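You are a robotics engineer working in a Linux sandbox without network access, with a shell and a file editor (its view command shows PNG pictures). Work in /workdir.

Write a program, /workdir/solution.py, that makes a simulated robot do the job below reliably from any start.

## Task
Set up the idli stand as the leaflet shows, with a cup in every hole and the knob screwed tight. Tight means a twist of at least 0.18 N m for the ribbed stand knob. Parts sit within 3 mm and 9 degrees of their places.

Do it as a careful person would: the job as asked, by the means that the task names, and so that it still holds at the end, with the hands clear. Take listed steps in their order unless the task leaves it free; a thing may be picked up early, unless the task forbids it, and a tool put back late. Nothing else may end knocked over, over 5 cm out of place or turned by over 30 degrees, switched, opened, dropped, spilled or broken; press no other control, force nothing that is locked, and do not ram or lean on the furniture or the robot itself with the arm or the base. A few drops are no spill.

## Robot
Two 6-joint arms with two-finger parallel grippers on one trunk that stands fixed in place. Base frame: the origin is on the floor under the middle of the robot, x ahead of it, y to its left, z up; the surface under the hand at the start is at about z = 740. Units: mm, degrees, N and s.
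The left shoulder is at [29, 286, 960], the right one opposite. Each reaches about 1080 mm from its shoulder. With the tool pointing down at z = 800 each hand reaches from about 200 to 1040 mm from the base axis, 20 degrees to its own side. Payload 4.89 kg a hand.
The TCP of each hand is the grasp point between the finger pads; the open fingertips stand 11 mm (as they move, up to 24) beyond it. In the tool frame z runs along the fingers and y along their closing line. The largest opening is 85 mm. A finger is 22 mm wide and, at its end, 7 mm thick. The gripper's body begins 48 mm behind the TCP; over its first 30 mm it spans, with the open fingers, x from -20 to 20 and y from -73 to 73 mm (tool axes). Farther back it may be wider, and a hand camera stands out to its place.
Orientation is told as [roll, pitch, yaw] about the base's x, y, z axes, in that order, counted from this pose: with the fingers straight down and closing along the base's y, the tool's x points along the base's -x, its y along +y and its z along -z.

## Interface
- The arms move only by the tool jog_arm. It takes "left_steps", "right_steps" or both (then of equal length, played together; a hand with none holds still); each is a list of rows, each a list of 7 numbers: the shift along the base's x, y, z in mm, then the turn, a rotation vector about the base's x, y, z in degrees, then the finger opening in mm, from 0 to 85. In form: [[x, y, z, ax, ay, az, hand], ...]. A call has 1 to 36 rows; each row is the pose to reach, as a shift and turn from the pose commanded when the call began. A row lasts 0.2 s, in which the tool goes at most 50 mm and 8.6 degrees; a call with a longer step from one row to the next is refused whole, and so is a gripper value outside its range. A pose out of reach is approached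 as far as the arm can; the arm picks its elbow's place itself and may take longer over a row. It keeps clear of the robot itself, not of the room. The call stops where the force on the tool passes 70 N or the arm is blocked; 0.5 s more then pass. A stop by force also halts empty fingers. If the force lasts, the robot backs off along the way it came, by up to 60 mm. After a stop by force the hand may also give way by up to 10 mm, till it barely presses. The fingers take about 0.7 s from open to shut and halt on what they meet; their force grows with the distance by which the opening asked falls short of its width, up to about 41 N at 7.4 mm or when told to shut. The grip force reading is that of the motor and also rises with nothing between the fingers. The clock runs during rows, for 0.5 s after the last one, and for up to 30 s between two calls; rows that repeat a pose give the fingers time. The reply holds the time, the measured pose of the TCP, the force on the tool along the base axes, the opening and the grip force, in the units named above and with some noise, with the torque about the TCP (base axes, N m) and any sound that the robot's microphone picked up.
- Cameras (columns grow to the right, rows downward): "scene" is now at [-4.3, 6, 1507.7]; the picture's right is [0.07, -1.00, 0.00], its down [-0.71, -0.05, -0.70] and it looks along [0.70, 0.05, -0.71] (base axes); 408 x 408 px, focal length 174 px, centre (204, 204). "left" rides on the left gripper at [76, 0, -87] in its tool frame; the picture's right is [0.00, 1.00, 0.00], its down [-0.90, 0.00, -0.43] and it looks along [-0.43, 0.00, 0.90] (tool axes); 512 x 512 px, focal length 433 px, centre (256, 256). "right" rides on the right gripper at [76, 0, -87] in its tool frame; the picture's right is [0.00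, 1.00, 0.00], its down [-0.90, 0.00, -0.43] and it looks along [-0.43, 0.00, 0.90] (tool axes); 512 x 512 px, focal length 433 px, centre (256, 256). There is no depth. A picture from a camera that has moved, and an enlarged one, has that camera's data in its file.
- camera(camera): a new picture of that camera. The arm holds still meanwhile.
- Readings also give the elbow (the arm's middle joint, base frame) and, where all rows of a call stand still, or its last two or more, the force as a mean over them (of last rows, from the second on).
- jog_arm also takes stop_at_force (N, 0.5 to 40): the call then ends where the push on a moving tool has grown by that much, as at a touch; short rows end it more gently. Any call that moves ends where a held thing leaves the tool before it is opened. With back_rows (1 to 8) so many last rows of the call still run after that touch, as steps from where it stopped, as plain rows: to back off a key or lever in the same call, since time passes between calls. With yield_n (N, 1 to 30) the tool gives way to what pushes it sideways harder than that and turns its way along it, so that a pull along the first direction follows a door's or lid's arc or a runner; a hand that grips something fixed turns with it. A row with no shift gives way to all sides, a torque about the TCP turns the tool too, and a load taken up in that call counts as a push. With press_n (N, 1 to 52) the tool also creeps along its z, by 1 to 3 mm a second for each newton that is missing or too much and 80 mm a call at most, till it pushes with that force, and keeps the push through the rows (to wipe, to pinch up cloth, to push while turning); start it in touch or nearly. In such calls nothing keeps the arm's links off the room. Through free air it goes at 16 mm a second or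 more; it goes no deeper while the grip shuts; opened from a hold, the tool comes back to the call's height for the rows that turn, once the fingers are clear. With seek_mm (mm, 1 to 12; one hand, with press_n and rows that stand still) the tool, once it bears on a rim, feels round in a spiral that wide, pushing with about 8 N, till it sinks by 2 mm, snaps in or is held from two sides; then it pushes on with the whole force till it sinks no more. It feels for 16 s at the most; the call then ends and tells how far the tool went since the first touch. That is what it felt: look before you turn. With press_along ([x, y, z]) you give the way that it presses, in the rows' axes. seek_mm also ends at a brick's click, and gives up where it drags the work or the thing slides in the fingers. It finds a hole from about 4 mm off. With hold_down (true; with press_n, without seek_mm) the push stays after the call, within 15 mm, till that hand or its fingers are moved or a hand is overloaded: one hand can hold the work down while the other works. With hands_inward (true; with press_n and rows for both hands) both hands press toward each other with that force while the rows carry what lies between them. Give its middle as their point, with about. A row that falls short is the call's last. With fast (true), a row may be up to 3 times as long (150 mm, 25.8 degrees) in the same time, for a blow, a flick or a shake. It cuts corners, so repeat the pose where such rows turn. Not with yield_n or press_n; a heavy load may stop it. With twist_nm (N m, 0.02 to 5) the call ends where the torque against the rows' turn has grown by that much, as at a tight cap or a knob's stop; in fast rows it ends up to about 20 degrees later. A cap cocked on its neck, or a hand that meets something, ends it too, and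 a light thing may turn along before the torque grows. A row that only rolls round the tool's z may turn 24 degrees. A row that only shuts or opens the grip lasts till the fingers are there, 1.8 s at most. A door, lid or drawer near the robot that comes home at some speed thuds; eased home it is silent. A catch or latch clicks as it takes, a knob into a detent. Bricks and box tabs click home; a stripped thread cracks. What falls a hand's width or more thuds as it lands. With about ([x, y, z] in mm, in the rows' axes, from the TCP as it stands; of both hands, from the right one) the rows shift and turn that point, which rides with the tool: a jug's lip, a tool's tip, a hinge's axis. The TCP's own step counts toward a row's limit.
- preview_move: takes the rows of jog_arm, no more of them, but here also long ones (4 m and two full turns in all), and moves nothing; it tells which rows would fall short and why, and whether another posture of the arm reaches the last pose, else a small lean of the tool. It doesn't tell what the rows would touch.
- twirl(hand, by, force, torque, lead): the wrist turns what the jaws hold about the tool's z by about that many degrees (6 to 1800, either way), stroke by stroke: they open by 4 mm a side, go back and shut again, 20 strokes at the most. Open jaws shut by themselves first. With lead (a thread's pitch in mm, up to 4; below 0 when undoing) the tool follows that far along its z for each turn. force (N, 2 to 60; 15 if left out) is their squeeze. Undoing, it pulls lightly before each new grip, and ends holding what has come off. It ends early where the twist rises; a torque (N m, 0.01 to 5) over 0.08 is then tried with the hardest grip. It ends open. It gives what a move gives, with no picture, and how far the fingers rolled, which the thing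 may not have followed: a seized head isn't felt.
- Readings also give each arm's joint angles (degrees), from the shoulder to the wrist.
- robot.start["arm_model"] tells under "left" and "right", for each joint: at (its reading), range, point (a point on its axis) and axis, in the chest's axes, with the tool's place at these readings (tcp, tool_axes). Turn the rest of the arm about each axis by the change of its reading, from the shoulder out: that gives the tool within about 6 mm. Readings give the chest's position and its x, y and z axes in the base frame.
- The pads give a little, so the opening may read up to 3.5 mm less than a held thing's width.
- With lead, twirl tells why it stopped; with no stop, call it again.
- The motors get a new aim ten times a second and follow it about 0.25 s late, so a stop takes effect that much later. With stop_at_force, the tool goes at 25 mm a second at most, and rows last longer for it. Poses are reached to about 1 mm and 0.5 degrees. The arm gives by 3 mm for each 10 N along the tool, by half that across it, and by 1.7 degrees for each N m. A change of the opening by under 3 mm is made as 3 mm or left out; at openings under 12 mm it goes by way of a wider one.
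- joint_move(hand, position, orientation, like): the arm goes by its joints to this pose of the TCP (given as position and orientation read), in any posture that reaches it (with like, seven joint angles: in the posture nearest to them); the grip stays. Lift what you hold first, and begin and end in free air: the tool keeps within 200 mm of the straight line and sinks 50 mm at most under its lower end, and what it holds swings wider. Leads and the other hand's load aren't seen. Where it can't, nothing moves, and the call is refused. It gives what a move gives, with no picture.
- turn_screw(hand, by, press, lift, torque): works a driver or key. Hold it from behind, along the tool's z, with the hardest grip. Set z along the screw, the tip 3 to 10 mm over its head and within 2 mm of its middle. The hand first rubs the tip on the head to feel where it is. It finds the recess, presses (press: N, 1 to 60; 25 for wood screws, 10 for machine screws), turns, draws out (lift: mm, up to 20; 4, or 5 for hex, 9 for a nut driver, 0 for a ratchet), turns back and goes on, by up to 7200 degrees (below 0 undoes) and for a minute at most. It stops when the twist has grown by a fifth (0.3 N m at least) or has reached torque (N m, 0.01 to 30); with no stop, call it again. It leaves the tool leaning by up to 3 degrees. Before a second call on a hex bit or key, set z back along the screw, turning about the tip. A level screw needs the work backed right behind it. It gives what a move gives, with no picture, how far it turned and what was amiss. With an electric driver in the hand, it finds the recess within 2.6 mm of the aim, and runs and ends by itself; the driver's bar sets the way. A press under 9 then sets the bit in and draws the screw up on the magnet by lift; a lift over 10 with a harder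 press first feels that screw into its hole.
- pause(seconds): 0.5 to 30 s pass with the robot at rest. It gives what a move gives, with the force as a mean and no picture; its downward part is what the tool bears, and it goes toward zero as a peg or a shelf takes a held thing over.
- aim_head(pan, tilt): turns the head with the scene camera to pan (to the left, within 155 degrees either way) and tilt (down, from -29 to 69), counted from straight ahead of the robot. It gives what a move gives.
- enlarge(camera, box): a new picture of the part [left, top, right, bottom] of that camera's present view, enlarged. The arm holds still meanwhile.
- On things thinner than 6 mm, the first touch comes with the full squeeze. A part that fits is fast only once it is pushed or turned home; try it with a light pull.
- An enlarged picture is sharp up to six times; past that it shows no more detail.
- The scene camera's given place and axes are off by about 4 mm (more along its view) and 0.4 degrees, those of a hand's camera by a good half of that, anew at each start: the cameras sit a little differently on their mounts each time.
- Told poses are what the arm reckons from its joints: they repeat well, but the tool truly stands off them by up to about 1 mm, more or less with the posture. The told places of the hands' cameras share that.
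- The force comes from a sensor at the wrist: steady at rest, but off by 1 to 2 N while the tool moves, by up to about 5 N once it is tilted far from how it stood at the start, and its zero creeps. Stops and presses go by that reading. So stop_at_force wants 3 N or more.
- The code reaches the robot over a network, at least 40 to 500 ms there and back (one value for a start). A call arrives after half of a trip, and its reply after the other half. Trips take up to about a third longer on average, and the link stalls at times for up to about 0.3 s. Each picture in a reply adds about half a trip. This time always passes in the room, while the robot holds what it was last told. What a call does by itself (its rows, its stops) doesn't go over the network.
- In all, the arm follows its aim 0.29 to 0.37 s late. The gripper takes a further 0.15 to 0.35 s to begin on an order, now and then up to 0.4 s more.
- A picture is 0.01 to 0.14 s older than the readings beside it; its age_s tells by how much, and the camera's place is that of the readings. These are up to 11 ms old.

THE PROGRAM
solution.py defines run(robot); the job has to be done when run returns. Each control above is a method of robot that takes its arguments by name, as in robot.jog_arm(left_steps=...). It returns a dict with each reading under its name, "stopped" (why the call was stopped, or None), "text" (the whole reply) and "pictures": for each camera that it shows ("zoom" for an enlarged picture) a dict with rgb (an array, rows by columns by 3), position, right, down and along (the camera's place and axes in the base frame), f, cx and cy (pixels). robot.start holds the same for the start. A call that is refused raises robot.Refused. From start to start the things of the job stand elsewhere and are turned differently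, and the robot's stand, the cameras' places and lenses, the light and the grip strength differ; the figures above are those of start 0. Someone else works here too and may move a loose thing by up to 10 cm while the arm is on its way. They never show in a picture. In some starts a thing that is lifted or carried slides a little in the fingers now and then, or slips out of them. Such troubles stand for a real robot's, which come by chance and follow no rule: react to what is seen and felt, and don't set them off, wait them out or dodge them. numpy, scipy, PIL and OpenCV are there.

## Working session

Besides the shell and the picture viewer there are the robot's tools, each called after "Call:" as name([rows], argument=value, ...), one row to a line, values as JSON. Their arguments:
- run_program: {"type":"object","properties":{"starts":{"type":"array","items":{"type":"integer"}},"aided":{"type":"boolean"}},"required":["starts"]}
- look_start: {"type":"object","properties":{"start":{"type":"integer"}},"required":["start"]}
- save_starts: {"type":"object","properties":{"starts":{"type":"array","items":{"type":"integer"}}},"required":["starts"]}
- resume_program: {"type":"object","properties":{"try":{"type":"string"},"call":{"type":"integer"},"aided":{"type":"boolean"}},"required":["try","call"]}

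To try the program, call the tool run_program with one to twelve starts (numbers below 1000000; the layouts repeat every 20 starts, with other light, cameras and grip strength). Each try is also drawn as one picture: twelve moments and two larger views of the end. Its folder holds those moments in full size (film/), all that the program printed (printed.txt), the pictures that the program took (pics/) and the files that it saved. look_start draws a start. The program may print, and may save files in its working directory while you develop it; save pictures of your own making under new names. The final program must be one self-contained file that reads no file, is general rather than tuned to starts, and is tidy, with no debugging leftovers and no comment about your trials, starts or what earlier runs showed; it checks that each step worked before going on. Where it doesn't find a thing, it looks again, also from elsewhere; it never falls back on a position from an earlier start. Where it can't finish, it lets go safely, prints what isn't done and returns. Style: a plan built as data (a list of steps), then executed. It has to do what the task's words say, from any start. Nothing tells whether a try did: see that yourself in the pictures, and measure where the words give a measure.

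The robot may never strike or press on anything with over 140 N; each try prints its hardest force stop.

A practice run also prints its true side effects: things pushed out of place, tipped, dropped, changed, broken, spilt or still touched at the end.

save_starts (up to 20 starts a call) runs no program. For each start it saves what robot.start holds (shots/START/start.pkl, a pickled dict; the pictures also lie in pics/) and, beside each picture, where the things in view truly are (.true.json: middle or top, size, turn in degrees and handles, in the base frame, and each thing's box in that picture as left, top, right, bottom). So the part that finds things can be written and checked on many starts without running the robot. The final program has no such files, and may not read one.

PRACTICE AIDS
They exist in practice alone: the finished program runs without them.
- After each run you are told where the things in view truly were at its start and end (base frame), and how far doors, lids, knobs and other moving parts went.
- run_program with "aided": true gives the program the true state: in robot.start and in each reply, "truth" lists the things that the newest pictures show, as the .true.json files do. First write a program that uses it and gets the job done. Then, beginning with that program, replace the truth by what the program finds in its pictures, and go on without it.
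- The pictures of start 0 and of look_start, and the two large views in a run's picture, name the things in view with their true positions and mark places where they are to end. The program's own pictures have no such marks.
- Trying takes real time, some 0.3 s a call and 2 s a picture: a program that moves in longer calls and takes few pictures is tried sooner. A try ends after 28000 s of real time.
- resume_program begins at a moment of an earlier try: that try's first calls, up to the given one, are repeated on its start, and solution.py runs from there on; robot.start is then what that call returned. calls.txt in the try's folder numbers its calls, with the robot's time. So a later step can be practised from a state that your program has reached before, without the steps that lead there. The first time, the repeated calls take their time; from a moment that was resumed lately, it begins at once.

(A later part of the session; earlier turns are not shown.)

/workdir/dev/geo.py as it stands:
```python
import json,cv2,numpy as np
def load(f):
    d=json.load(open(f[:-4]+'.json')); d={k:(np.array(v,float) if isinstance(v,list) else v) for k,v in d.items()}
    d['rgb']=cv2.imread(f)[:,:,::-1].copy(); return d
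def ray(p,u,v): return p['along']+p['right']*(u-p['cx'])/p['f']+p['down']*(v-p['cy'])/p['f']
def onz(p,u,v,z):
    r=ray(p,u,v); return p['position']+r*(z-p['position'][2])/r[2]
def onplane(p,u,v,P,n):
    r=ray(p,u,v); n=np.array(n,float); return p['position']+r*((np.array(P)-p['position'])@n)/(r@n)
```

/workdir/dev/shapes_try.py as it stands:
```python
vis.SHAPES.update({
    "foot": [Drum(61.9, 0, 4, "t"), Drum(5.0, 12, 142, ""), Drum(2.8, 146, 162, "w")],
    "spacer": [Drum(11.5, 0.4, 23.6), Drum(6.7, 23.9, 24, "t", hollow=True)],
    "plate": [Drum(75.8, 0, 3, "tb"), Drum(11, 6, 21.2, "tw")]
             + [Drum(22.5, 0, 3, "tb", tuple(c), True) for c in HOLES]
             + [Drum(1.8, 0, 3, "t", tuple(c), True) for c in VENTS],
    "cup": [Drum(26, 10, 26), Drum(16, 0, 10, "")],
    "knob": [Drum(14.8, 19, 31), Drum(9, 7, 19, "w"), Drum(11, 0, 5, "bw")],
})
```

View /workdir/view/a.jpg

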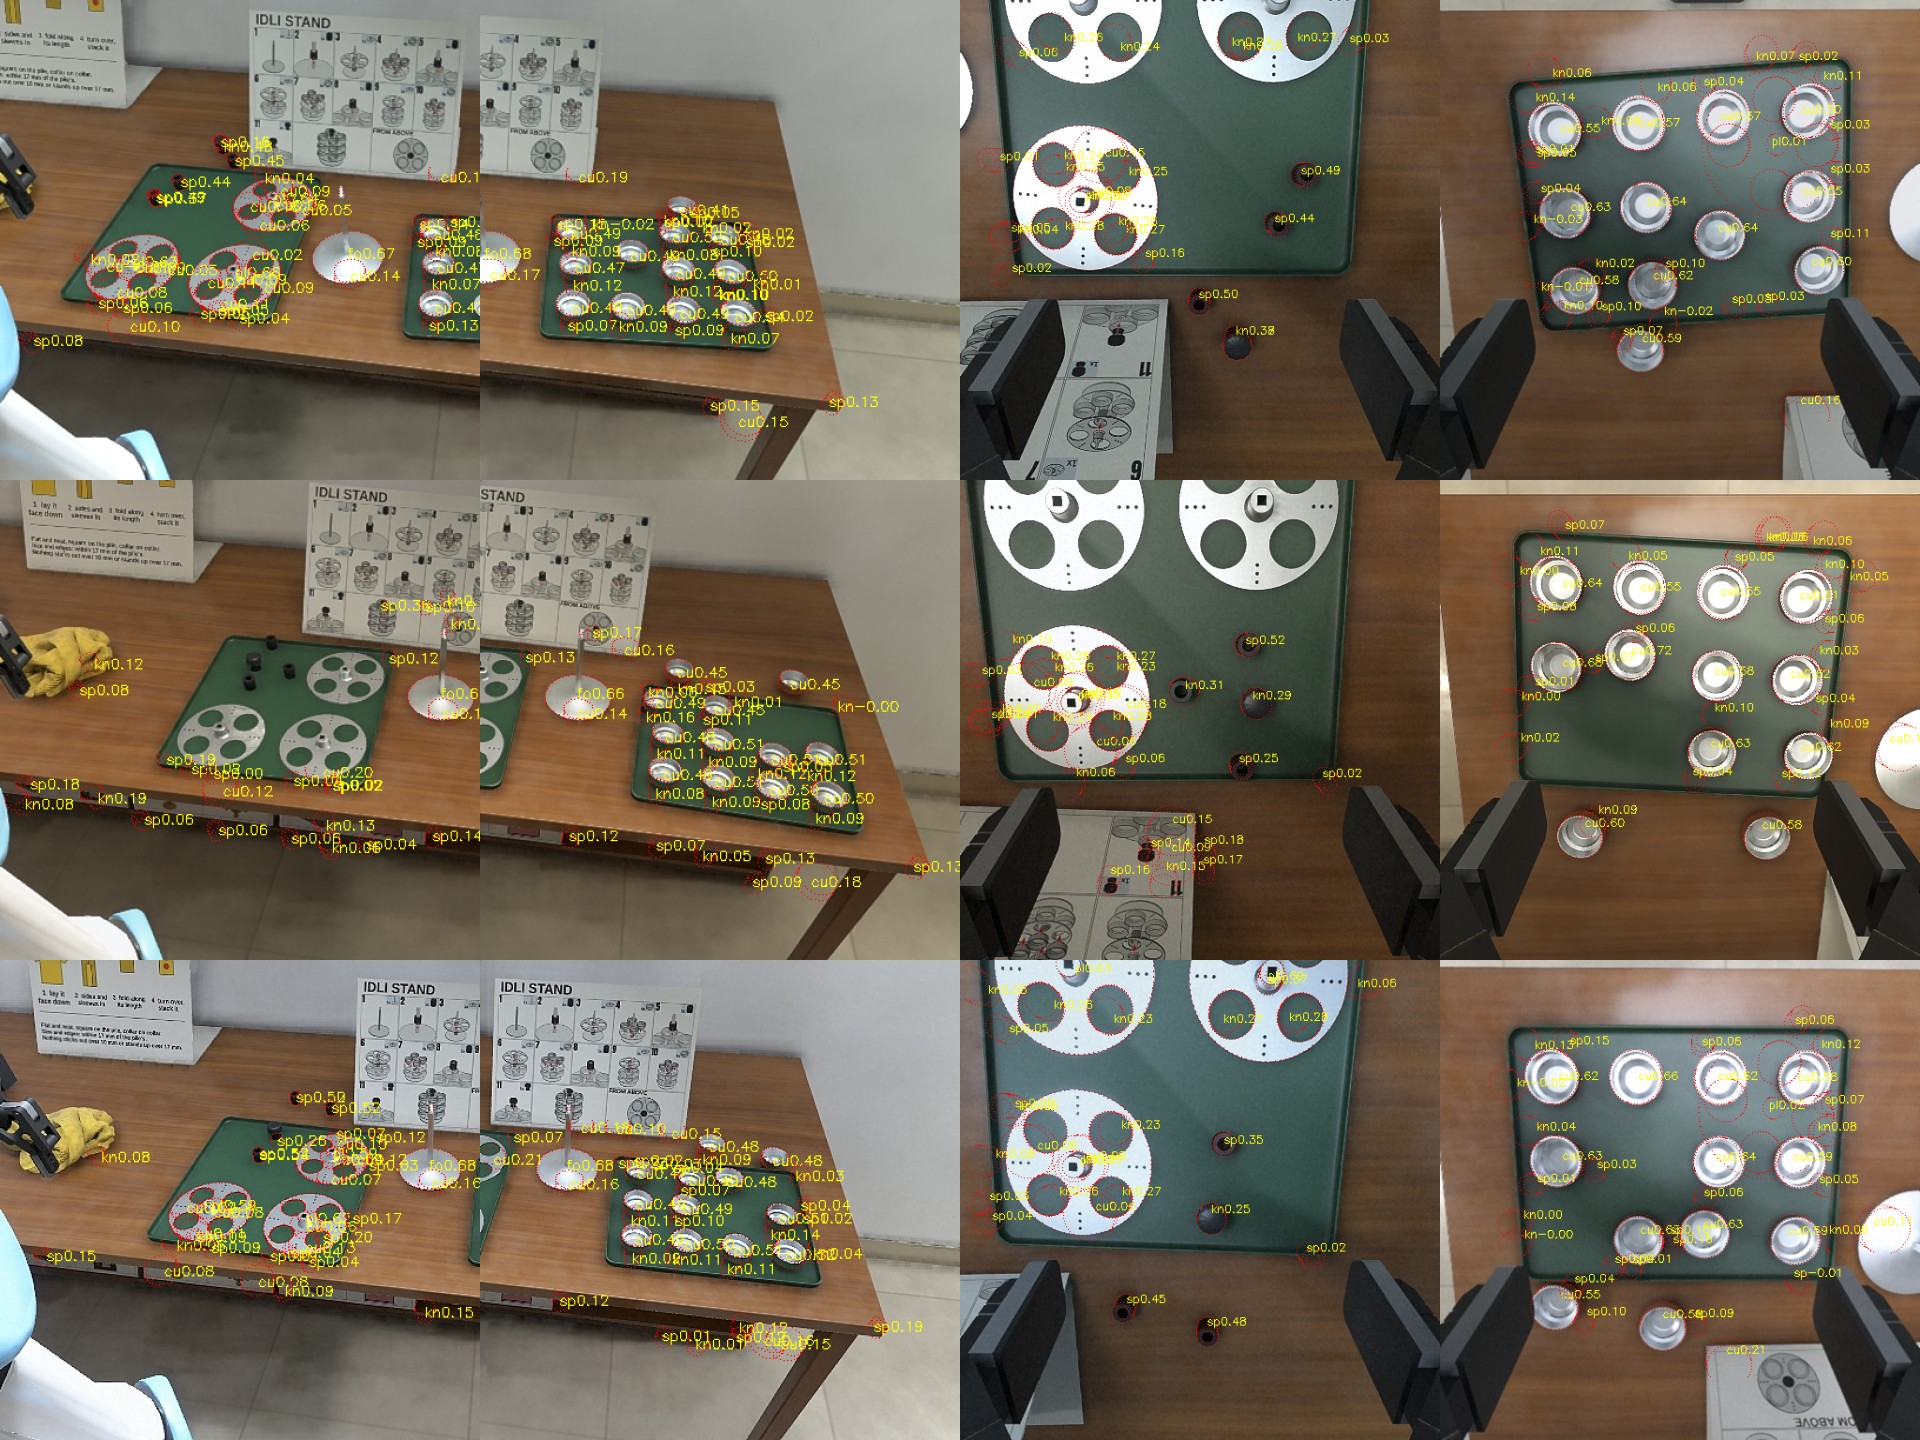

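```bash
cd /workdir; ls -la . dev runs; cat dev/p1_model.py
```

```text
.:
total 36
drwxr-xr-x  8 agent agent 4096 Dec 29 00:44 .
drwxr-xr-x 22 root  root  4096 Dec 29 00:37 ..
drwxr-xr-x  2 agent agent 4096 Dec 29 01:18 dev
drwxr-xr-x  2 agent agent 4096 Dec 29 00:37 pics
drwxr-xr-x 15 agent agent 4096 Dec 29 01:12 runs
drwxr-xr-x 22 agent agent 4096 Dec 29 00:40 shots
-rw-r--r--  1 agent agent 3993 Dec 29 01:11 solution.py
drwxr-xr-x  3 agent agent 4096 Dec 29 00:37 start0
drwxr-xr-x  2 agent agent 4096 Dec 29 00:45 view

dev:
total 100
drwxr-xr-x 2 agent agent  4096 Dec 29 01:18 .
drwxr-xr-x 8 agent agent  4096 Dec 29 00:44 ..
-rw-r--r-- 1 agent agent  2672 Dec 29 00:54 base0.py
-rw-r--r-- 1 agent agent   512 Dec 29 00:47 geo.py
-rw-r--r-- 1 agent agent  1173 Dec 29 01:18 lib.py
-rw-r--r-- 1 agent agent   196 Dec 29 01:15 m0.pkl
-rw-r--r-- 1 agent agent   505 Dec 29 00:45 mont.py
-rw-r--r-- 1 agent agent  1141 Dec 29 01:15 mounts.pkl
-rw-r--r-- 1 agent agent  8325 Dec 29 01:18 p1_model.py
-rw-r--r-- 1 agent agent 11636 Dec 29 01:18 p2_vision.py
-rw-r--r-- 1 agent agent  1141 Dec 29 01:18 p3_hand.py
-rw-r--r-- 1 agent agent   521 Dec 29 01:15 shapes_try.py
-rw-r--r-- 1 agent agent  1676 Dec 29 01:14 t1.py
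-rw-r--r-- 1 agent agent  1418 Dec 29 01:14 t2.py
-rw-r--r-- 1 agent agent  1505 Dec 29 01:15 t3.py
-rw-r--r-- 1 agent agent  1451 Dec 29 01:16 t4.py
-rw-r--r-- 1 agent agent   869 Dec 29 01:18 t5.py
-rw-r--r-- 1 agent agent 13525 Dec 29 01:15 vis.py

runs:
total 60
drwxr-xr-x 15 agent agent 4096 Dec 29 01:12 .
drwxr-xr-x  8 agent agent 4096 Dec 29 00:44 ..
drwxr-xr-x  3 agent agent 4096 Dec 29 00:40 002_start1
drwxr-xr-x  4 agent agent 4096 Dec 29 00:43 003_start0
drwxr-xr-x  4 agent agent 4096 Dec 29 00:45 004_start0
drwxr-xr-x  4 agent agent 4096 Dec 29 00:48 005_start0
drwxr-xr-x  4 agent agent 4096 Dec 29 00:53 006_start0
drwxr-xr-x  4 agent agent 4096 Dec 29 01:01 007_start0
drwxr-xr-x  4 agent agent 4096 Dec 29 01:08 008_start0
drwxr-xr-x  4 agent agent 4096 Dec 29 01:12 009_start11
drwxr-xr-x  4 agent agent 4096 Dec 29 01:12 009_start15
drwxr-xr-x  4 agent agent 4096 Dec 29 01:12 009_start16
drwxr-xr-x  4 agent agent 4096 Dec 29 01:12 009_start2
drwxr-xr-x  4 agent agent 4096 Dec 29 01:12 009_start5
drwxr-xr-x  4 agent agent 4096 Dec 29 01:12 009_start8
"""Sets up the idli stand as its leaflet shows: three tiers of spacer, plate and four cups, then the knob.

Every part is found by fitting its known outline to camera pictures, is measured again in the fingers, and is
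carried all the way to its seat. Lengths are in mm, angles in degrees, forces in N.
"""
from dataclasses import dataclass, field, replace
from itertools import product

import cv2
import numpy as np
from scipy import ndimage
from scipy.optimize import least_squares
from scipy.spatial.transform import Rotation

# ---------------------------------------------------------------------------------------------- the kit

UP = np.array([0.0, 0.0, 1.0])
TABLE = 740.0
TRAY = TABLE + 4.0
WORK_AREA = ((330.0, 1150.0), (-600.0, 800.0))

HEIGHT = {"foot": 163.0, "spacer": 24.0, "plate": 22.0, "cup": 26.0, "knob": 32.0}
RADIUS = {"foot": 62.0, "spacer": 11.5, "plate": 76.0, "cup": 26.0, "knob": 15.0}
FOOT_SEAT = 12.0
ROD_SIDE = 8.0
ROD_SHOULDER = 142.0
CUP_SINK = 7.0
HOLES = [(47.5 * np.cos(a), 47.5 * np.sin(a)) for a in np.radians([45, 135, 225, 315])]
VENTS = [(r * np.cos(a), r * np.sin(a)) for a in np.radians([0, 90, 180, 270]) for r in (52.5, 60.5, 68.5)]


@dataclass(frozen=True)
class Drum:
    """A cylinder in a part's frame; `edges` names what shows of it: top, bottom, wall."""
    radius: float
    bottom: float
    top: float
    edges: str = "tbw"
    centre: tuple = (0.0, 0.0)
    hollow: bool = False


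SHAPES = {
    "foot": [Drum(62, 0, 6, "t"), Drum(5.7, 6, ROD_SHOULDER, ""), Drum(2.9, 146, 162, "w")],
    "spacer": [Drum(11.5, 0.4, 23.6), Drum(6.6, 23.9, 24, "t", hollow=True)],
    "plate": [Drum(75.8, 0, 3, "tb"), Drum(11, 6, 21.2, "tw")]
    + [Drum(22.6, 0, 3, "tb", centre, True) for centre in HOLES]
    + [Drum(1.8, 0, 3, "t", centre, True) for centre in VENTS],
    "cup": [Drum(26, 10, 26), Drum(16, 0, 10, "")],
    "knob": [Drum(15, 19, 31), Drum(9, 7, 19, "w"), Drum(10.9, 0, 5, "bw")],
}


def unit(vectors):
    return vectors / np.maximum(np.linalg.norm(vectors, axis=-1, keepdims=True), 1e-9)


def turn(axis, degrees):
    return Rotation.from_euler(axis, degrees, degrees=True).as_matrix()


def wrap(degrees, period=360.0):
    return (degrees + period / 2) % period - period / 2


def apart(a, b):
    """The level distance between two points."""
    return float(np.hypot(a[0] - b[0], a[1] - b[1]))


def slab(start, way, low, high):
    """Where lines enter and leave the layer between two values."""
    way = np.where(np.abs(way) < 1e-9, 1e-9, way)
    first, second = (low - start) / way, (high - start) / way
    return np.minimum(first, second), np.maximum(first, second)


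@dataclass(eq=False)
class Part:
    """A part's pose: `pos` is the middle of its underside, the z of `rot` its axis."""
    kind: str
    pos: np.ndarray
    rot: np.ndarray = field(default_factory=lambda: np.eye(3))
    score: float = 0.0

    @property
    def yaw(self):
        return np.degrees(np.arctan2(self.rot[1, 0], self.rot[0, 0]))

    @property
    def tilt(self):
        return np.degrees(np.arccos(np.clip(self.rot[2, 2], -1, 1)))

    @property
    def middle(self):
        return self.world(UP * HEIGHT[self.kind] / 2)

    def local(self, points):
        return (points - self.pos) @ self.rot

    def world(self, points):
        return self.pos + np.asarray(points) @ self.rot.T

    def distance(self, points):
        """How far the points lie from the part; below 0 inside it."""
        local = self.local(points)
        radial, height = np.hypot(local[..., 0], local[..., 1]), local[..., 2]
        nearest = np.inf
        for drum in SHAPES[self.kind]:
            if not drum.hollow:
                out, over = radial - drum.radius, np.maximum(drum.bottom - height, height - drum.top)
                nearest = np.minimum(nearest, np.where((out > 0) & (over > 0), np.hypot(out, over), np.maximum(out, over)))
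        return nearest

    def hides(self, points, eye):
        """Which of the points the part hides from the eye."""
        start = self.local(points)
        way = self.local(eye) - start
        square = (way[:, :2] ** 2).sum(1) + 1e-9
        closest = -(way[:, :2] * start[:, :2]).sum(1) / square
        hidden = np.zeros(len(points), bool)
        for drum in SHAPES[self.kind]:
            if drum.hollow:
                continue
            enter, leave = slab(start[:, 2], way[:, 2], drum.bottom + 0.05, drum.top - 0.05)
            half = np.sqrt(np.maximum(closest ** 2 - ((start[:, :2] ** 2).sum(1) - (drum.radius - 0.1) ** 2) / square, 0))
            enter = np.maximum(np.maximum(enter, closest - half), 0)
            leave = np.minimum(np.minimum(leave, closest + half), 1)
            blocked = leave > enter
            ends = start[:, :2] + np.stack([enter, leave])[..., None] * way[:, :2]
            for hole in SHAPES[self.kind]:
                if hole.hollow and hole.bottom <= drum.bottom and blocked.any():
                    blocked &= (np.linalg.norm(ends - hole.centre, axis=2) > hole.radius + 0.1).any(0)
            hidden |= blocked
        return hidden

    def outline(self, eye, spacing):
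        """Points on the edges that show from the eye, with their tangents and outward directions."""
        seen_from = self.local(eye)
        reach, bearing = np.hypot(*seen_from[:2]), np.arctan2(seen_from[1], seen_from[0])
        rows = []
        for drum in SHAPES[self.kind]:
            count = int(np.clip(2 * np.pi * drum.radius / spacing, 0, 96))
            angle = (np.arange(count) + 0.5) * 2 * np.pi / max(count, 1)
            out = np.column_stack([np.cos(angle), np.sin(angle), 0 * angle])
            for letter, height in (("t", drum.top), ("b", drum.bottom)):
                if letter in drum.edges and count >= 6:
                    rows.append(([*drum.centre, height] + drum.radius * out, np.cross(UP, out), -out if drum.hollow else out))
            if "w" in drum.edges and reach > 2 * drum.radius:
                heights = np.arange(drum.bottom + spacing / 2, drum.top, spacing)[:, None]
                for angle in bearing + np.array([-1, 1]) * np.arccos(drum.radius / reach):
                    out = np.array([np.cos(angle), np.sin(angle), 0.0]) + 0 * heights
                    rows.append((drum.radius * out + heights * UP, UP + 0 * heights, out))
        points, along, out = (np.vstack(column) for column in zip(*rows))
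        points = self.world(points)
        shown = ~self.hides(points, eye)
        return points[shown], along[shown] @ self.rot.T, out[shown] @ self.rot.T


class Leaflet(Part):
    """The leaflet on its prop, a wedge: `pos` is the middle of its lower edge, and it leans back along its x."""
    HALF_WIDTH, LENGTH, DEPTH = 210.0, 300.0, 195.0
    SLOPE = np.array([np.sin(np.radians(29)), 0.0, np.cos(np.radians(29))])

    def distance(self, points):
        x, y, z = np.moveaxis(self.local(points), -1, 0)
        beyond = np.stack([z * self.SLOPE[0] - x * self.SLOPE[2], np.abs(y) - self.HALF_WIDTH,
                           z - self.LENGTH * self.SLOPE[2], x - self.DEPTH])
        return np.where(beyond.max(0) > 0, np.linalg.norm(np.maximum(beyond, 0), axis=0), beyond.max(0))

    def hides(self, points, eye):
        start = self.local(points)
        way = self.local(eye) - start
        front = np.array([-self.SLOPE[2], 0.0, self.SLOPE[0]])
        spans = [slab(start @ front, way @ front, -1e4, 0), slab(start[:, 0], way[:, 0], 0, self.DEPTH),
                 slab(start[:, 1], way[:, 1], -self.HALF_WIDTH, self.HALF_WIDTH),
                 slab(start[:, 2], way[:, 2], 0, self.LENGTH * self.SLOPE[2])]
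        enter, leave = zip(*spans)
        return np.minimum(np.min(leave, 0), 1) > np.maximum(np.max(enter, 0), 0)

    def outline(self, eye, spacing):
        across = np.array([0.0, 1.0, 0.0])
        lower = np.linspace(-self.HALF_WIDTH, self.HALF_WIDTH, 30)[:, None]
        upright = np.linspace(5, 130, 12)[:, None]
        rows = [(lower * across, across + 0 * lower, -self.SLOPE + 0 * lower)]
        rows += [(upright * self.SLOPE + side * self.HALF_WIDTH * across, self.SLOPE + 0 * upright, side * across + 0 * upright)
                 for side in (-1, 1)]
        points, along, out = (np.vstack(column) for column in zip(*rows))
        return self.world(points), along @ self.rot.T, out @ self.rot.T
```

```bash
cd /workdir; cat dev/p2_vision.py; cat dev/p3_hand.py
```

```text
# ---------------------------------------------------------------------------------------------- seeing

SHADE = {"foot": "pale", "plate": "pale", "cup": "pale", "leaflet": "pale", "spacer": "dark", "knob": "dark"}
RINGS = (("foot", 62, 6, 2.5), ("plate", 76, 7, 2.5), ("cup", 26, 28, 2.5), ("spacer", 13, 14, 4.0))
LEAST_MATCH = {"foot": 0.0, "plate": 0.0, "cup": 0.0, "spacer": 0.0, "knob": 0.0}


class View:
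    """A picture with its camera's pose, and the things that stand in the camera's way."""

    def __init__(self, picture, mount=np.zeros(6), screens=()):
        axes = Rotation.from_matrix(np.column_stack([picture[k] for k in ("right", "down", "along")])).as_matrix()
        self.eye = np.asarray(picture["position"], float) + axes @ mount[:3]
        self.axes = axes @ Rotation.from_rotvec(mount[3:]).as_matrix()
        self.f = float(picture["f"])
        self.centre = np.array([picture["cx"], picture["cy"]], float) - 0.5
        self.rgb = np.asarray(picture["rgb"], np.float32)
        self.smooth = cv2.GaussianBlur(self.rgb, (0, 0), 0.7)
        self.screens = list(screens)
        self.tones = {}

    def tone(self, shade, blur):
        """The picture's smoothed logarithm: in colour, or high where it is pale or where it is dark."""
        level = int(np.clip(round(np.log(max(blur, 0.1) / 0.7) / np.log(1.4)), 0, 9))
        if (shade, level) not in self.tones:
            low, high = self.rgb.min(2), self.rgb.max(2)
            image = {"colour": self.rgb, "pale": low, "dark": 2 * high - low}[shade]
            image = np.log(image + 25) * (-1 if shade == "dark" else 1)
            self.tones[shade, level] = cv2.GaussianBlur(image, (0, 0), 0.7 * 1.4 ** level)
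        return self.tones[shade, level]

    def project(self, points):
        local = (points - self.eye) @ self.axes
        return self.centre + self.f * local[..., :2] / np.maximum(local[..., 2:], 1.0)

    def scale(self, point):
        """Pixels per millimetre at a point."""
        return self.f / max((point - self.eye) @ self.axes[:, 2], 30.0)

    def shows(self, points):
        pixels = self.project(points)
        shown = ((pixels > 2) & (pixels < np.array(self.rgb.shape[1::-1]) - 3)).all(-1)
        for screen in self.screens:
            shown[shown] = ~screen.hides(points[shown], self.eye)
        return shown

    def edges(self, part, spacing=1.0):
        """The part's edge points that are in view, their outward normals in the picture, and their share of all."""
        points, along, out = part.outline(self.eye, np.clip(3.0 / self.scale(part.pos), spacing, 8.0))
        shown = self.shows(points)
        points, along, out = points[shown], along[shown], out[shown]
        pixels = self.project(points)
        normal = unit(self.project(points + 0.1 * along) - pixels)[:, ::-1] * [1, -1]
        normal[((self.project(points + 0.1 * out) - pixels) * normal).sum(1) < 0] *= -1
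        return points, normal, shown.mean()


def sample(image, pixels):
    flat = pixels.reshape(-1, pixels.shape[-2], 2).astype(np.float32)
    values = cv2.remap(image, flat, None, cv2.INTER_LINEAR, borderMode=cv2.BORDER_REPLICATE)
    return values.reshape(pixels.shape[:-1] + image.shape[2:])


def contrast(view, points, normal, blur, shade):
    """How clearly the picture has an edge with the given normal at each point, from -1 to 1."""
    pixels, tone, gap = view.project(points), view.tone(shade, blur), 0.6 + 1.2 * blur
    across, along = (sample(tone, pixels - gap * way) - sample(tone, pixels + gap * way)
                     for way in (normal, normal[:, ::-1] * [1, -1]))
    if shade == "colour":
        across, along = np.sqrt((across ** 2).mean(-1)), np.sqrt((along ** 2).mean(-1))
    return (across - np.abs(along)) / (np.abs(across) + np.abs(along) + 0.12)


def match(view, part, slack=0.5, shade="colour"):
    """How well the picture shows the part at this pose, give or take `slack`."""
    points, normal, _ = view.edges(part)
    if len(points) < 8:
        return 0.0
    return float(contrast(view, points, normal, slack * view.scale(part.pos) / 2, shade).mean())


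def search(views, part, span, frame=np.eye(3), shade="colour"):
    """The part at its best shift within a box of half-widths `span` in the frame's axes, coarse to fine."""
    span = np.asarray(span, float)
    while span.max() > 0.8:
        step = min(span.max() / (8 if np.count_nonzero(span) < 3 else 5), 8.0)
        grid = np.meshgrid(*[np.arange(-round(s / step), round(s / step) + 1) * step for s in span])
        shifts = np.stack(grid, -1).reshape(-1, 3) @ frame.T
        scores = -0.02 * np.linalg.norm(shifts, axis=1) / span.max()
        for view in views:
            points, normal, _ = view.edges(part, max(2.0, step))
            if len(points) >= 4:
                scores += contrast(view, points + shifts[:, None], normal, 0.55 * step * view.scale(part.pos), shade).mean(1)
        part = replace(part, pos=part.pos + shifts[scores.argmax()])
        span = np.minimum(span, 1.5 * step)
    return part


def nearest_edges(view, pixels, normal, reach):
    """For each edge point, the offset along its normal to the likeliest edge in the picture, and a weight."""
    steps = np.arange(-np.ceil(2 * reach) - 4, np.ceil(2 * reach) + 5) * 0.5
    line = pixels[:, None] + steps[:, None] * normal[:, None]
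    side = normal[:, None, ::-1] * [1, -1]
    profile = sum(sample(view.smooth, line + k * side) for k in (-1, 0, 1)) / 3
    profile /= profile.mean(1, keepdims=True) + 25
    slope = np.sqrt(((profile[:, 2:] - profile[:, :-2]) ** 2).mean(2))
    left, mid, right, steps = slope[:, :-2], slope[:, 1:-1], slope[:, 2:], steps[2:-2]
    merit = np.sqrt(mid) * ((mid >= left) & (mid > right)) * np.exp(-0.5 * (steps / (0.7 * reach)) ** 2)
    pick = np.arange(len(pixels)), merit.argmax(1)
    left, mid, right = left[pick], mid[pick], right[pick]
    offset = steps[pick[1]] + 0.25 * np.clip((right - left) / np.maximum(2 * mid - left - right, 1e-6), -1, 1)
    return offset, mid / (mid + 0.03) * (merit[pick] > 0)


def edge_equations(view, part, reach):
    """For the part's edge points: their motion in the picture per mm, the motion wanted, and a weight."""
    points, normal, _ = view.edges(part)
    if len(points) < 4:
        return np.zeros((0, 3)), np.zeros((0, 3)), np.zeros(0), np.zeros(0)
    pixels, scale = view.project(points), view.scale(part.pos)
    reach = max(1.5, reach * scale)
    offset, weight = nearest_edges(view, pixels, normal, reach)
    pull = np.stack([((view.project(points + 0.01 * e) - pixels) * normal).sum(1) / 0.01 for e in np.eye(3)], 1)
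    return points, pull, offset, weight / (1 + (offset / (0.4 * reach)) ** 2) / (1 + 0.15 * scale)


def refine(views, part, doubt, frame=np.eye(3)):
    """The part fitted to the pictures' edges. `doubt` bounds its shift and its turn, in the frame's axes."""
    doubt = np.concatenate([doubt[:3], np.radians(doubt[3:])])
    change, fitted = np.zeros(6), part
    for reach in (2.0, 1.5, 1.0, 0.7, 0.5, 0.5):
        matrix, wanted = np.eye(6), -change
        for view in views:
            points, pull, offset, weight = edge_equations(view, fitted, reach)
            rows = np.hstack([pull @ frame, np.cross(points - fitted.pos, pull) @ frame]) * doubt * weight[:, None]
            matrix, wanted = matrix + rows.T @ rows, wanted + rows.T @ (offset * weight)
        change = change + np.linalg.solve(matrix, wanted)
        shift, spin = (change * doubt).reshape(2, 3) @ frame.T
        fitted = replace(part, pos=part.pos + shift, rot=Rotation.from_rotvec(spin).as_matrix() @ part.rot)
    return replace(fitted, score=max(match(view, fitted) for view in views))


def best_turn(views, part, angles, slack, shade="colour"):
    """The part turned about the vertical by the best of the angles."""
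    turned = [replace(part, rot=turn("z", angle) @ part.rot) for angle in angles]
    return max(turned, key=lambda p: sum(match(view, p, slack, shade) for view in views))


def surroundings(view, part):
    """The shares of tray and of table top round a part."""
    angle = np.linspace(0, 2 * np.pi, 32, endpoint=False)
    ring = part.middle + (RADIUS[part.kind] + 9) * np.column_stack([np.cos(angle), np.sin(angle), 0 * angle])
    ring[:, 2] = TRAY
    ring = ring[view.shows(ring) & ~part.hides(ring, view.eye)]
    if len(ring) < 4:
        return 0.0, 0.0
    red, green, blue = sample(view.tone("colour", 1.0), view.project(ring)).T
    return np.mean((green - red > 0.1) & (green - blue > -0.05)), np.mean((red - green > 0.1) & (red - blue > 0.15))


def round_spots(view, kind, radius, height, blur, cell=2.5):
    """Places in the work area where the picture shows something round of this size and the kind's shade."""
    x, y = np.meshgrid(*[np.arange(low, high, cell) for low, high in WORK_AREA], indexing="ij")
    points = np.stack([x, y, np.full_like(x, TABLE + height)], -1)
    shown = view.shows(points[::2, ::2].reshape(-1, 3)).reshape(x[::2, ::2].shape).repeat(2, 0).repeat(2, 1)
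    if not shown.any():
        return []
    flat = sample(view.tone(SHADE[kind], view.scale(points[shown].mean(0))), view.project(points))
    slope = np.stack([ndimage.gaussian_filter(flat, blur / cell, order) for order in ((1, 0), (0, 1))]) * blur / cell
    slope *= shown / (np.hypot(*slope) + 0.06)
    offsets = np.mgrid[:2 * int(radius / cell) + 5, :2 * int(radius / cell) + 5] - int(radius / cell) - 2
    ring = np.exp(-(np.hypot(*offsets) - radius / cell) ** 2)
    inward = -offsets / np.maximum(np.hypot(*offsets), 1) * ring / ring.sum()
    score = sum(cv2.filter2D(g, -1, k.astype(np.float32), borderType=cv2.BORDER_CONSTANT) for g, k in zip(slope, inward))
    peaks = (score == ndimage.maximum_filter(score, int(1.2 * radius / cell))) & (score > 0.33) & shown
    return [np.array([*point[:2], TRAY]) for point in points[peaks][np.argsort(-score[peaks])][:24]]


def resting(view, kind, spot, span):
    """A part of this kind fitted near a spot, standing on what its surroundings show."""
    part = search([view], Part(kind, spot), (span, span, 0), shade=SHADE[kind])
    if kind == "plate":
        part = best_turn([view], part, range(-45, 45, 4), 4.0, "pale")
    tray, table = surroundings(view, part)
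    sight = part.middle - view.eye
    level = TRAY if tray > table and kind != "foot" else TABLE
    part = replace(part, pos=part.pos + sight * (level - part.pos[2]) / sight[2])
    part = refine([view], search([view], part, (3, 3, 0)), (2, 2, 0, 0, 0, 3 * (kind == "plate")))
    part.ground=tray+table; part.signed=match(view,part,1.0,SHADE[kind]); part.share=view.edges(part)[2]
    return part


def detect(view):
    """The loose parts that a picture shows."""
    found = []
    for kind, radius, height, blur in RINGS:
        for spot in round_spots(view, kind, radius, height, blur):
            kinds = ("spacer", "knob") if kind == "spacer" else (kind,)
            found.append(max((resting(view, k, spot, 16 if kind == "spacer" else 6) for k in kinds), key=lambda p: p.score))
    return found


def find_leaflet(views):
    """The leaflet's pose from pictures of the whole table."""
    guesses = [search(views[:1], Leaflet("leaflet", np.array([900.0, 100.0, TABLE + 2]), turn("z", yaw)), (300, 400, 0), shade="pale")
               for yaw in range(-24, 25, 6)]
    leaflet = max(guesses, key=lambda guess: match(views[0], guess, 8.0, "pale"))
    for _ in range(2):
        leaflet = search(views, best_turn(views, leaflet, np.arange(-3, 3.1, 0.5), 4.0, "pale"), (12, 12, 0), shade="pale")
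    return replace(leaflet, score=match(views[0], leaflet, 8.0, "pale"))


# ---------------------------------------------------------------------------------------------- the hand and the arm

DOWN = np.diag([-1.0, 1.0, -1.0])
CAMERA_AT = np.array([76.0, 0.0, -87.0])
CAMERA_ALONG = np.array([-0.431, 0.0, 0.902])


def fingertip(opening):
    """How far the fingertips stand beyond the TCP."""
    return 24.3 - 13.3 * (opening / 85.0) ** 2.3


@dataclass
class Fingers:
    """The fingers as the hand's camera sees them."""
    pos: np.ndarray
    rot: np.ndarray
    opening: float

    def hides(self, points, eye):
        start = (points - self.pos) @ self.rot
        way = (eye - self.pos) @ self.rot - start
        half, tip = self.opening / 2, fingertip(self.opening)
        hidden = np.zeros(len(points), bool)
        for side in (np.array([1, 1, 1]), np.array([1, -1, 1])):
            for low, high in (([-13, half - 1, -25], [13, half + 16, tip + 2]), ([-21, half - 1, -60], [21, 75, tip - 36])):
                enter, leave = slab(start * side, way * side, np.array(low), np.array(high))
                hidden |= np.minimum(leave.min(1), 1) > np.maximum(enter.max(1), 0)
        return hidden
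```

```bash
cd /workdir; cat dev/base0.py; cat dev/lib.py; cat dev/t5.py; cat solution.py | tail -n +100 | head -150
```

```text
import numpy as np, cv2, pickle
from scipy.spatial.transform import Rotation as Rot
R0=np.diag([-1.,1.,-1.])
def rz(a): return Rot.from_euler('z',a,degrees=True).as_matrix()
def ry(a): return Rot.from_euler('y',a,degrees=True).as_matrix()
def att(yaw,pitch=0): return rz(yaw)@ry(pitch)@R0
class B:
    def __init__(s,robot):
        s.r=robot; s.last=robot.start; s.w={h:s.last[h+'_width'] for h in('left','right')}; s.truth=None
    def up(s,r):
        if 'left_position' in r: s.last=r
        if 'truth' in r: s.truth=r['truth']
        return r
    def pos(s,h): return np.array(s.last[h+'_position'])
    def R(s,h): return Rot.from_euler('xyz',s.last[h+'_orientation'],degrees=True).as_matrix()@R0
    def go(s,h,p=None,R=None,w=None,step=35,hold=0,**kw):
        p=s.pos(h) if p is None else np.array(p,float); R=s.R(h) if R is None else R
        if w is not None: s.w[h]=w
        d=p-s.pos(h); rv=Rot.from_matrix(R@s.R(h).T).as_rotvec(degrees=True)
        n=max(1,int(np.ceil(max(np.linalg.norm(d)/step,np.linalg.norm(rv)/8))))
        rows=[[*(d*min(1,i/n)),*(rv*min(1,i/n)),min(85,s.w[h])] for i in range(1,n+1+hold)]
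        r=s.up(s.r.jog_arm(**{h+'_steps':[[float(x) for x in q] for q in rows]},**kw))
        if r['stopped']: print('STOP',r['stopped'])
        return r
    def cam(s,h): return s.up(s.r.camera(camera=h))['pictures'][h]
    def zoom(s,h,P,half):
        c=s.last_cam(h); v=np.array(P)-c[0]
        u=256+433*v@c[1]/(v@c[3]); w=256+433*v@c[2]/(v@c[3])
        u=np.clip(u,half,512-half); w=np.clip(w,half,512-half)
        return s.up(s.r.enlarge(camera=h,box=[int(u-half),int(w-half),int(u-half)+2*half,int(w-half)+2*half]))['pictures']['zoom']
    def last_cam(s,h):
        R=s.R(h); return s.pos(h)+R@[76,0,-87],R@[0,1,0],R@[-.902,0,-.431],R@[-.431,0,.902]
    def view(s,h,P,yaw,pitch,dist):
        R=att(yaw,pitch); a=R@[-.431,0,.902]
        return s.go(h,np.array(P)-a*dist-R@[76,0,-87],R)
    def show(s,h):
        L=s.last; print(h,L['time_s'],L[h+'_position'],L[h+'_orientation'],'F',L[h+'_force'],'M',L[h+'_moment'],'w',L[h+'_width'],'g',L[h+'_grip_force'])
def things(b,name):
    T=b.truth['things'] if isinstance(b.truth,dict) else b.truth
    return [t for t in T if name in t['name']]
def tell(b,name,near,r=60):
    for t in things(b,name):
        if np.hypot(t['centre'][0]-near[0],t['centre'][1]-near[1])<r: print('   T',t['name'],t['centre'],t['yaw'],t['tilt'],t['foot_top_z'])
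def G(b,h,P,R,d=15,**kw): return b.go(h,np.array(P)-R[:,2]*d,R,**kw)
def extra(r): 
    for l in r['text'].split('\n'):
        if not l.startswith(('left_','right_','time','chest','head','right joints','truth')): print('   >',l[:300])
import glob,json,pickle,sys,os
for _f in sorted(glob.glob('/workdir/dev/p[0-9]_*.py')): exec(compile(open(_f).read(),_f,'exec'))
from geo import load
np.set_printoptions(precision=2,suppress=True,linewidth=170)
def handview(p,m=np.zeros(6),w=85,extra=()):
    A=np.column_stack([p['right'],p['down'],p['along']]); C=np.column_stack([[0,1,0],[-.902,0,-.431],[-.431,0,.902]]); R=A@C.T
    return View(p,m,[Fingers(p['position']-R@CAMERA_AT,R,w),*extra])
def draw(v,parts,k=1,txt=True):
    im=cv2.resize(v.rgb[:,:,::-1].astype(np.uint8),None,fx=k,fy=k,interpolation=cv2.INTER_CUBIC)
    for p in parts:
        for u in v.project(v.edges(p)[0]): cv2.circle(im,tuple(int(round(x)) for x in ((u+.5)*k-.5)),1 if k>1 else 0,(0,0,255),-1)
        if txt: cv2.putText(im,f'{p.kind[:2]}{p.score:.2f}',tuple(int(x*k) for x in v.project(p.pos)),0,.4,(0,255,255),1)
    return im
def grid(ims,cols,out='/workdir/view/a.jpg',size=None):
    if size: ims=[cv2.resize(i,(size,size),interpolation=cv2.INTER_AREA) for i in ims]
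    ims=list(ims)
    while len(ims)%cols: ims.append(ims[0]*0)
    cv2.imwrite(out,np.vstack([np.hstack(ims[i:i+cols]) for i in range(0,len(ims),cols)]),[1,90])
import sys; sys.path.insert(0,'dev')
from lib import *; import time
mounts=pickle.load(open('dev/mounts.pkl','rb')); rows=[]; ims=[]
for s in[2,5,8,11,15,16]:
    F=sorted(glob.glob(f'runs/009_start{s}/pics/*.png')); t=time.time()
    V=[View(load(f)) for f in (F[2],F[3],F[4])]; lf=find_leaflet(V); print(s,lf.pos,lf.yaw,lf.score,time.time()-t)
    for f,v in [(F[3],V[1]),(F[4],V[2]),(F[5],handview(load(F[5]),mounts[s,'left'])),(F[13],handview(load(F[13]),mounts[s,'right']))]:
        v.screens.append(lf); t=time.time(); P=detect(v)
        for k in RADIUS:
            q=sorted([p for p in P if p.kind==k],key=lambda p:-p.score)
            if q and s in (2,15): print('  ',f[-12:-4],k,' '.join(f'{p.score:.2f}/{p.signed:.2f}/{p.ground:.1f}/{p.share:.1f}' for p in q))
        if s in (2,8,15): ims.append(draw(v,P))
    print(time.time()-t)
grid(ims,4,size=480)
```

```bash
cd /workdir; cat dev/vis.py | sed -n '/def calibrate/,$p'; cat dev/geo.py; cat solution.py | tail -n 40; cat dev/t3.py
```

```text
def calibrate(pictures, part, screens=None):
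    """How a hand's camera sits on its mount, from pictures of one resting part taken from several sides."""
    spread = np.array([3, 3, 3, *np.radians([0.3] * 3), 20, 20, 0.05, 0, 0, 0.3])
    seen = []
    for picture in pictures:
        view = View(picture)
        found = refine([view], search([view], part, (9, 9, 6)), (3, 3, 3, 0, 0, 3))
        points, pull, offset, weight = edge_equations(view, found, 0.7)
        seen.append((found.local(points), points, pull, offset, weight / np.sqrt(len(points) / 30), view))

    def misfit(x):
        x = x * spread
        pose = replace(part, pos=part.pos + x[6:9], rot=Rotation.from_rotvec(x[9:]).as_matrix() @ part.rot)
        errors = [x / np.maximum(spread, 1e-9)]
        for local, points, pull, offset, weight, view in seen:
            round_part = part.kind != "plate"
            place = (pose.world(local) - view.eye) @ view.axes
            told = view.eye + (place - x[:3]) @ Rotation.from_rotvec(x[3:6]).as_matrix() @ view.axes.T
            errors.append((((told - points) * pull).sum(1) - offset) * weight)
        return np.concatenate(errors)

    from scipy.optimize import least_squares
    x = least_squares(misfit, np.zeros(12), loss='soft_l1').x * spread
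    return x[:6], x[6:]
import json,cv2,numpy as np
def load(f):
    d=json.load(open(f[:-4]+'.json')); d={k:(np.array(v,float) if isinstance(v,list) else v) for k,v in d.items()}
    d['rgb']=cv2.imread(f)[:,:,::-1].copy(); return d
def ray(p,u,v): return p['along']+p['right']*(u-p['cx'])/p['f']+p['down']*(v-p['cy'])/p['f']
def onz(p,u,v,z):
    r=ray(p,u,v); return p['position']+r*(z-p['position'][2])/r[2]
def onplane(p,u,v,P,n):
    r=ray(p,u,v); n=np.array(n,float); return p['position']+r*((np.array(P)-p['position'])@n)/(r@n)
        return s.up(s.r.enlarge(camera=h,box=[int(u-half),int(w-half),int(u-half)+2*half,int(w-half)+2*half]))['pictures']['zoom']
    def last_cam(s,h):
        R=s.R(h); return s.pos(h)+R@[76,0,-87],R@[0,1,0],R@[-.902,0,-.431],R@[-.431,0,.902]
    def view(s,h,P,yaw,pitch,dist):
        R=att(yaw,pitch); a=R@[-.431,0,.902]
        return s.go(h,np.array(P)-a*dist-R@[76,0,-87],R)
    def show(s,h):
        L=s.last; print(h,L['time_s'],L[h+'_position'],L[h+'_orientation'],'F',L[h+'_force'],'M',L[h+'_moment'],'w',L[h+'_width'],'g',L[h+'_grip_force'])
def things(b,name):
    T=b.truth['things'] if isinstance(b.truth,dict) else b.truth
    return [t for t in T if name in t['name']]
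def tell(b,name,near,r=60):
    for t in things(b,name):
        if np.hypot(t['centre'][0]-near[0],t['centre'][1]-near[1])<r: print('   T',t['name'],t['centre'],t['yaw'],t['tilt'],t['foot_top_z'])
def G(b,h,P,R,d=15,**kw): return b.go(h,np.array(P)-R[:,2]*d,R,**kw)
def extra(r): 
    for l in r['text'].split('\n'):
        if not l.startswith(('left_','right_','time','chest','head','right joints','truth')): print('   >',l[:300])
import json
def run(robot):
    b=B(robot); b.up(robot.start); log=[]
    def keep(tag): log.append((tag,{k:v for k,v in b.last.items() if k not in('pictures','text','truth')},b.truth))
    b.go('left',[430,560,1060],att(0)); b.go('right',[430,-480,1060],att(0))
    b.up(robot.aim_head(pan=8,tilt=45))
    b.up(robot.enlarge(camera='scene',box=[84,134,224,274])); keep('sl')
    P=np.array(things(b,'plate')[0]['centre']); 
    b.up(robot.enlarge(camera='scene',box=[184,134,324,274])); keep('sr')
    S=np.array(things(b,'foot')[0]['centre']); C=np.array(things(b,'cup')[0]['centre'])
    b.view('left',P+[230,-70,0],0,15,420); b.cam('left'); keep('sv')
    for yaw,pitch,d in[(-80,0,260),(0,0,260),(80,0,260),(0,-37,230)]:
        b.view('left',P,yaw,pitch,d); b.cam('left'); keep('cal')
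    b.go('left',b.pos('left')+[0,0,180])
    for yaw in(-50,-20):
        b.view('left',[S[0],S[1],850],yaw,-37,230); b.zoom('left',[S[0],S[1],870],80); keep('rod')
    b.view('left',[S[0],S[1],800],-20,-20,290); b.cam('left'); keep('foot')
    b.go('left',[430,560,1060],att(0))
    b.view('right',C+[130,-130,0],0,15,450); b.cam('right'); keep('sv')
    for yaw,pitch,d in[(-80,0,260),(0,0,260),(80,0,260)]:
        b.view('right',C+[0,-130,0],yaw,pitch,d); b.cam('right'); keep('cal')
    pickle.dump(log,open('log.pkl','wb'))
import sys,pickle,glob; sys.path.insert(0,'dev')
from vis import *; from geo import load; from t1 import *
import vis
exec(open('dev/shapes_try.py').read())
L=lambda f:load(f'runs/{f}.png')
P=Part('plate',np.array([618,256,744.]))
m,x=calibrate([L('004_start0/pics/010_zoom'),L('004_start0/pics/000_left'),L('006_start0/pics/022_left'),L('004_start0/pics/013_zoom')],P); print(m[:3],np.degrees(m[3:]),x)
pickle.dump(m,open('dev/m0.pkl','wb'))
ims=[]
for f,kind,pos in [('004_start0/pics/005_zoom','spacer',[810,405,744]),('004_start0/pics/007_zoom','spacer',[810,405,744]),('004_start0/pics/010_zoom','plate',[618,256,744]),('004_start0/pics/013_zoom','plate',[618,256,744]),
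  ('004_start0/pics/023_zoom','cup',[594,-368,744]),('004_start0/pics/026_zoom','cup',[594,-368,744]),('004_start0/pics/028_zoom','foot',[735,50,740]),('005_start0/pics/002_zoom','knob',[941,376,740]),('005_start0/pics/005_zoom','knob',[941,376,740]),('005_start0/pics/007_zoom','knob',[941,376,740]),('006_start0/pics/017_left','foot',[735,50,740]),('006_start0/pics/022_left','plate',[618,256,744])]:
    v=View(L(f),m if kind!='cup' else np.zeros(6)); p=refine([v],search([v],Part(kind,np.array(pos,float)),(8,8,5 if kind=='cup' else 0)),[2,2,2,0,0,3],reaches=(1.5,1,.7,.5,.5))
    print(f[-8:],kind,p.pos,round(match(v,p),2),resid(v,p)); ims.append(draw(v,[p],2))
cv2.imwrite('view/a.jpg',cv2.resize(np.vstack([np.hstack([ims[j] for j in r]) for r in((0,3,6),(7,8,9))]),None,fx=.6,fy=.6,interpolation=cv2.INTER_AREA),[1,92])
```

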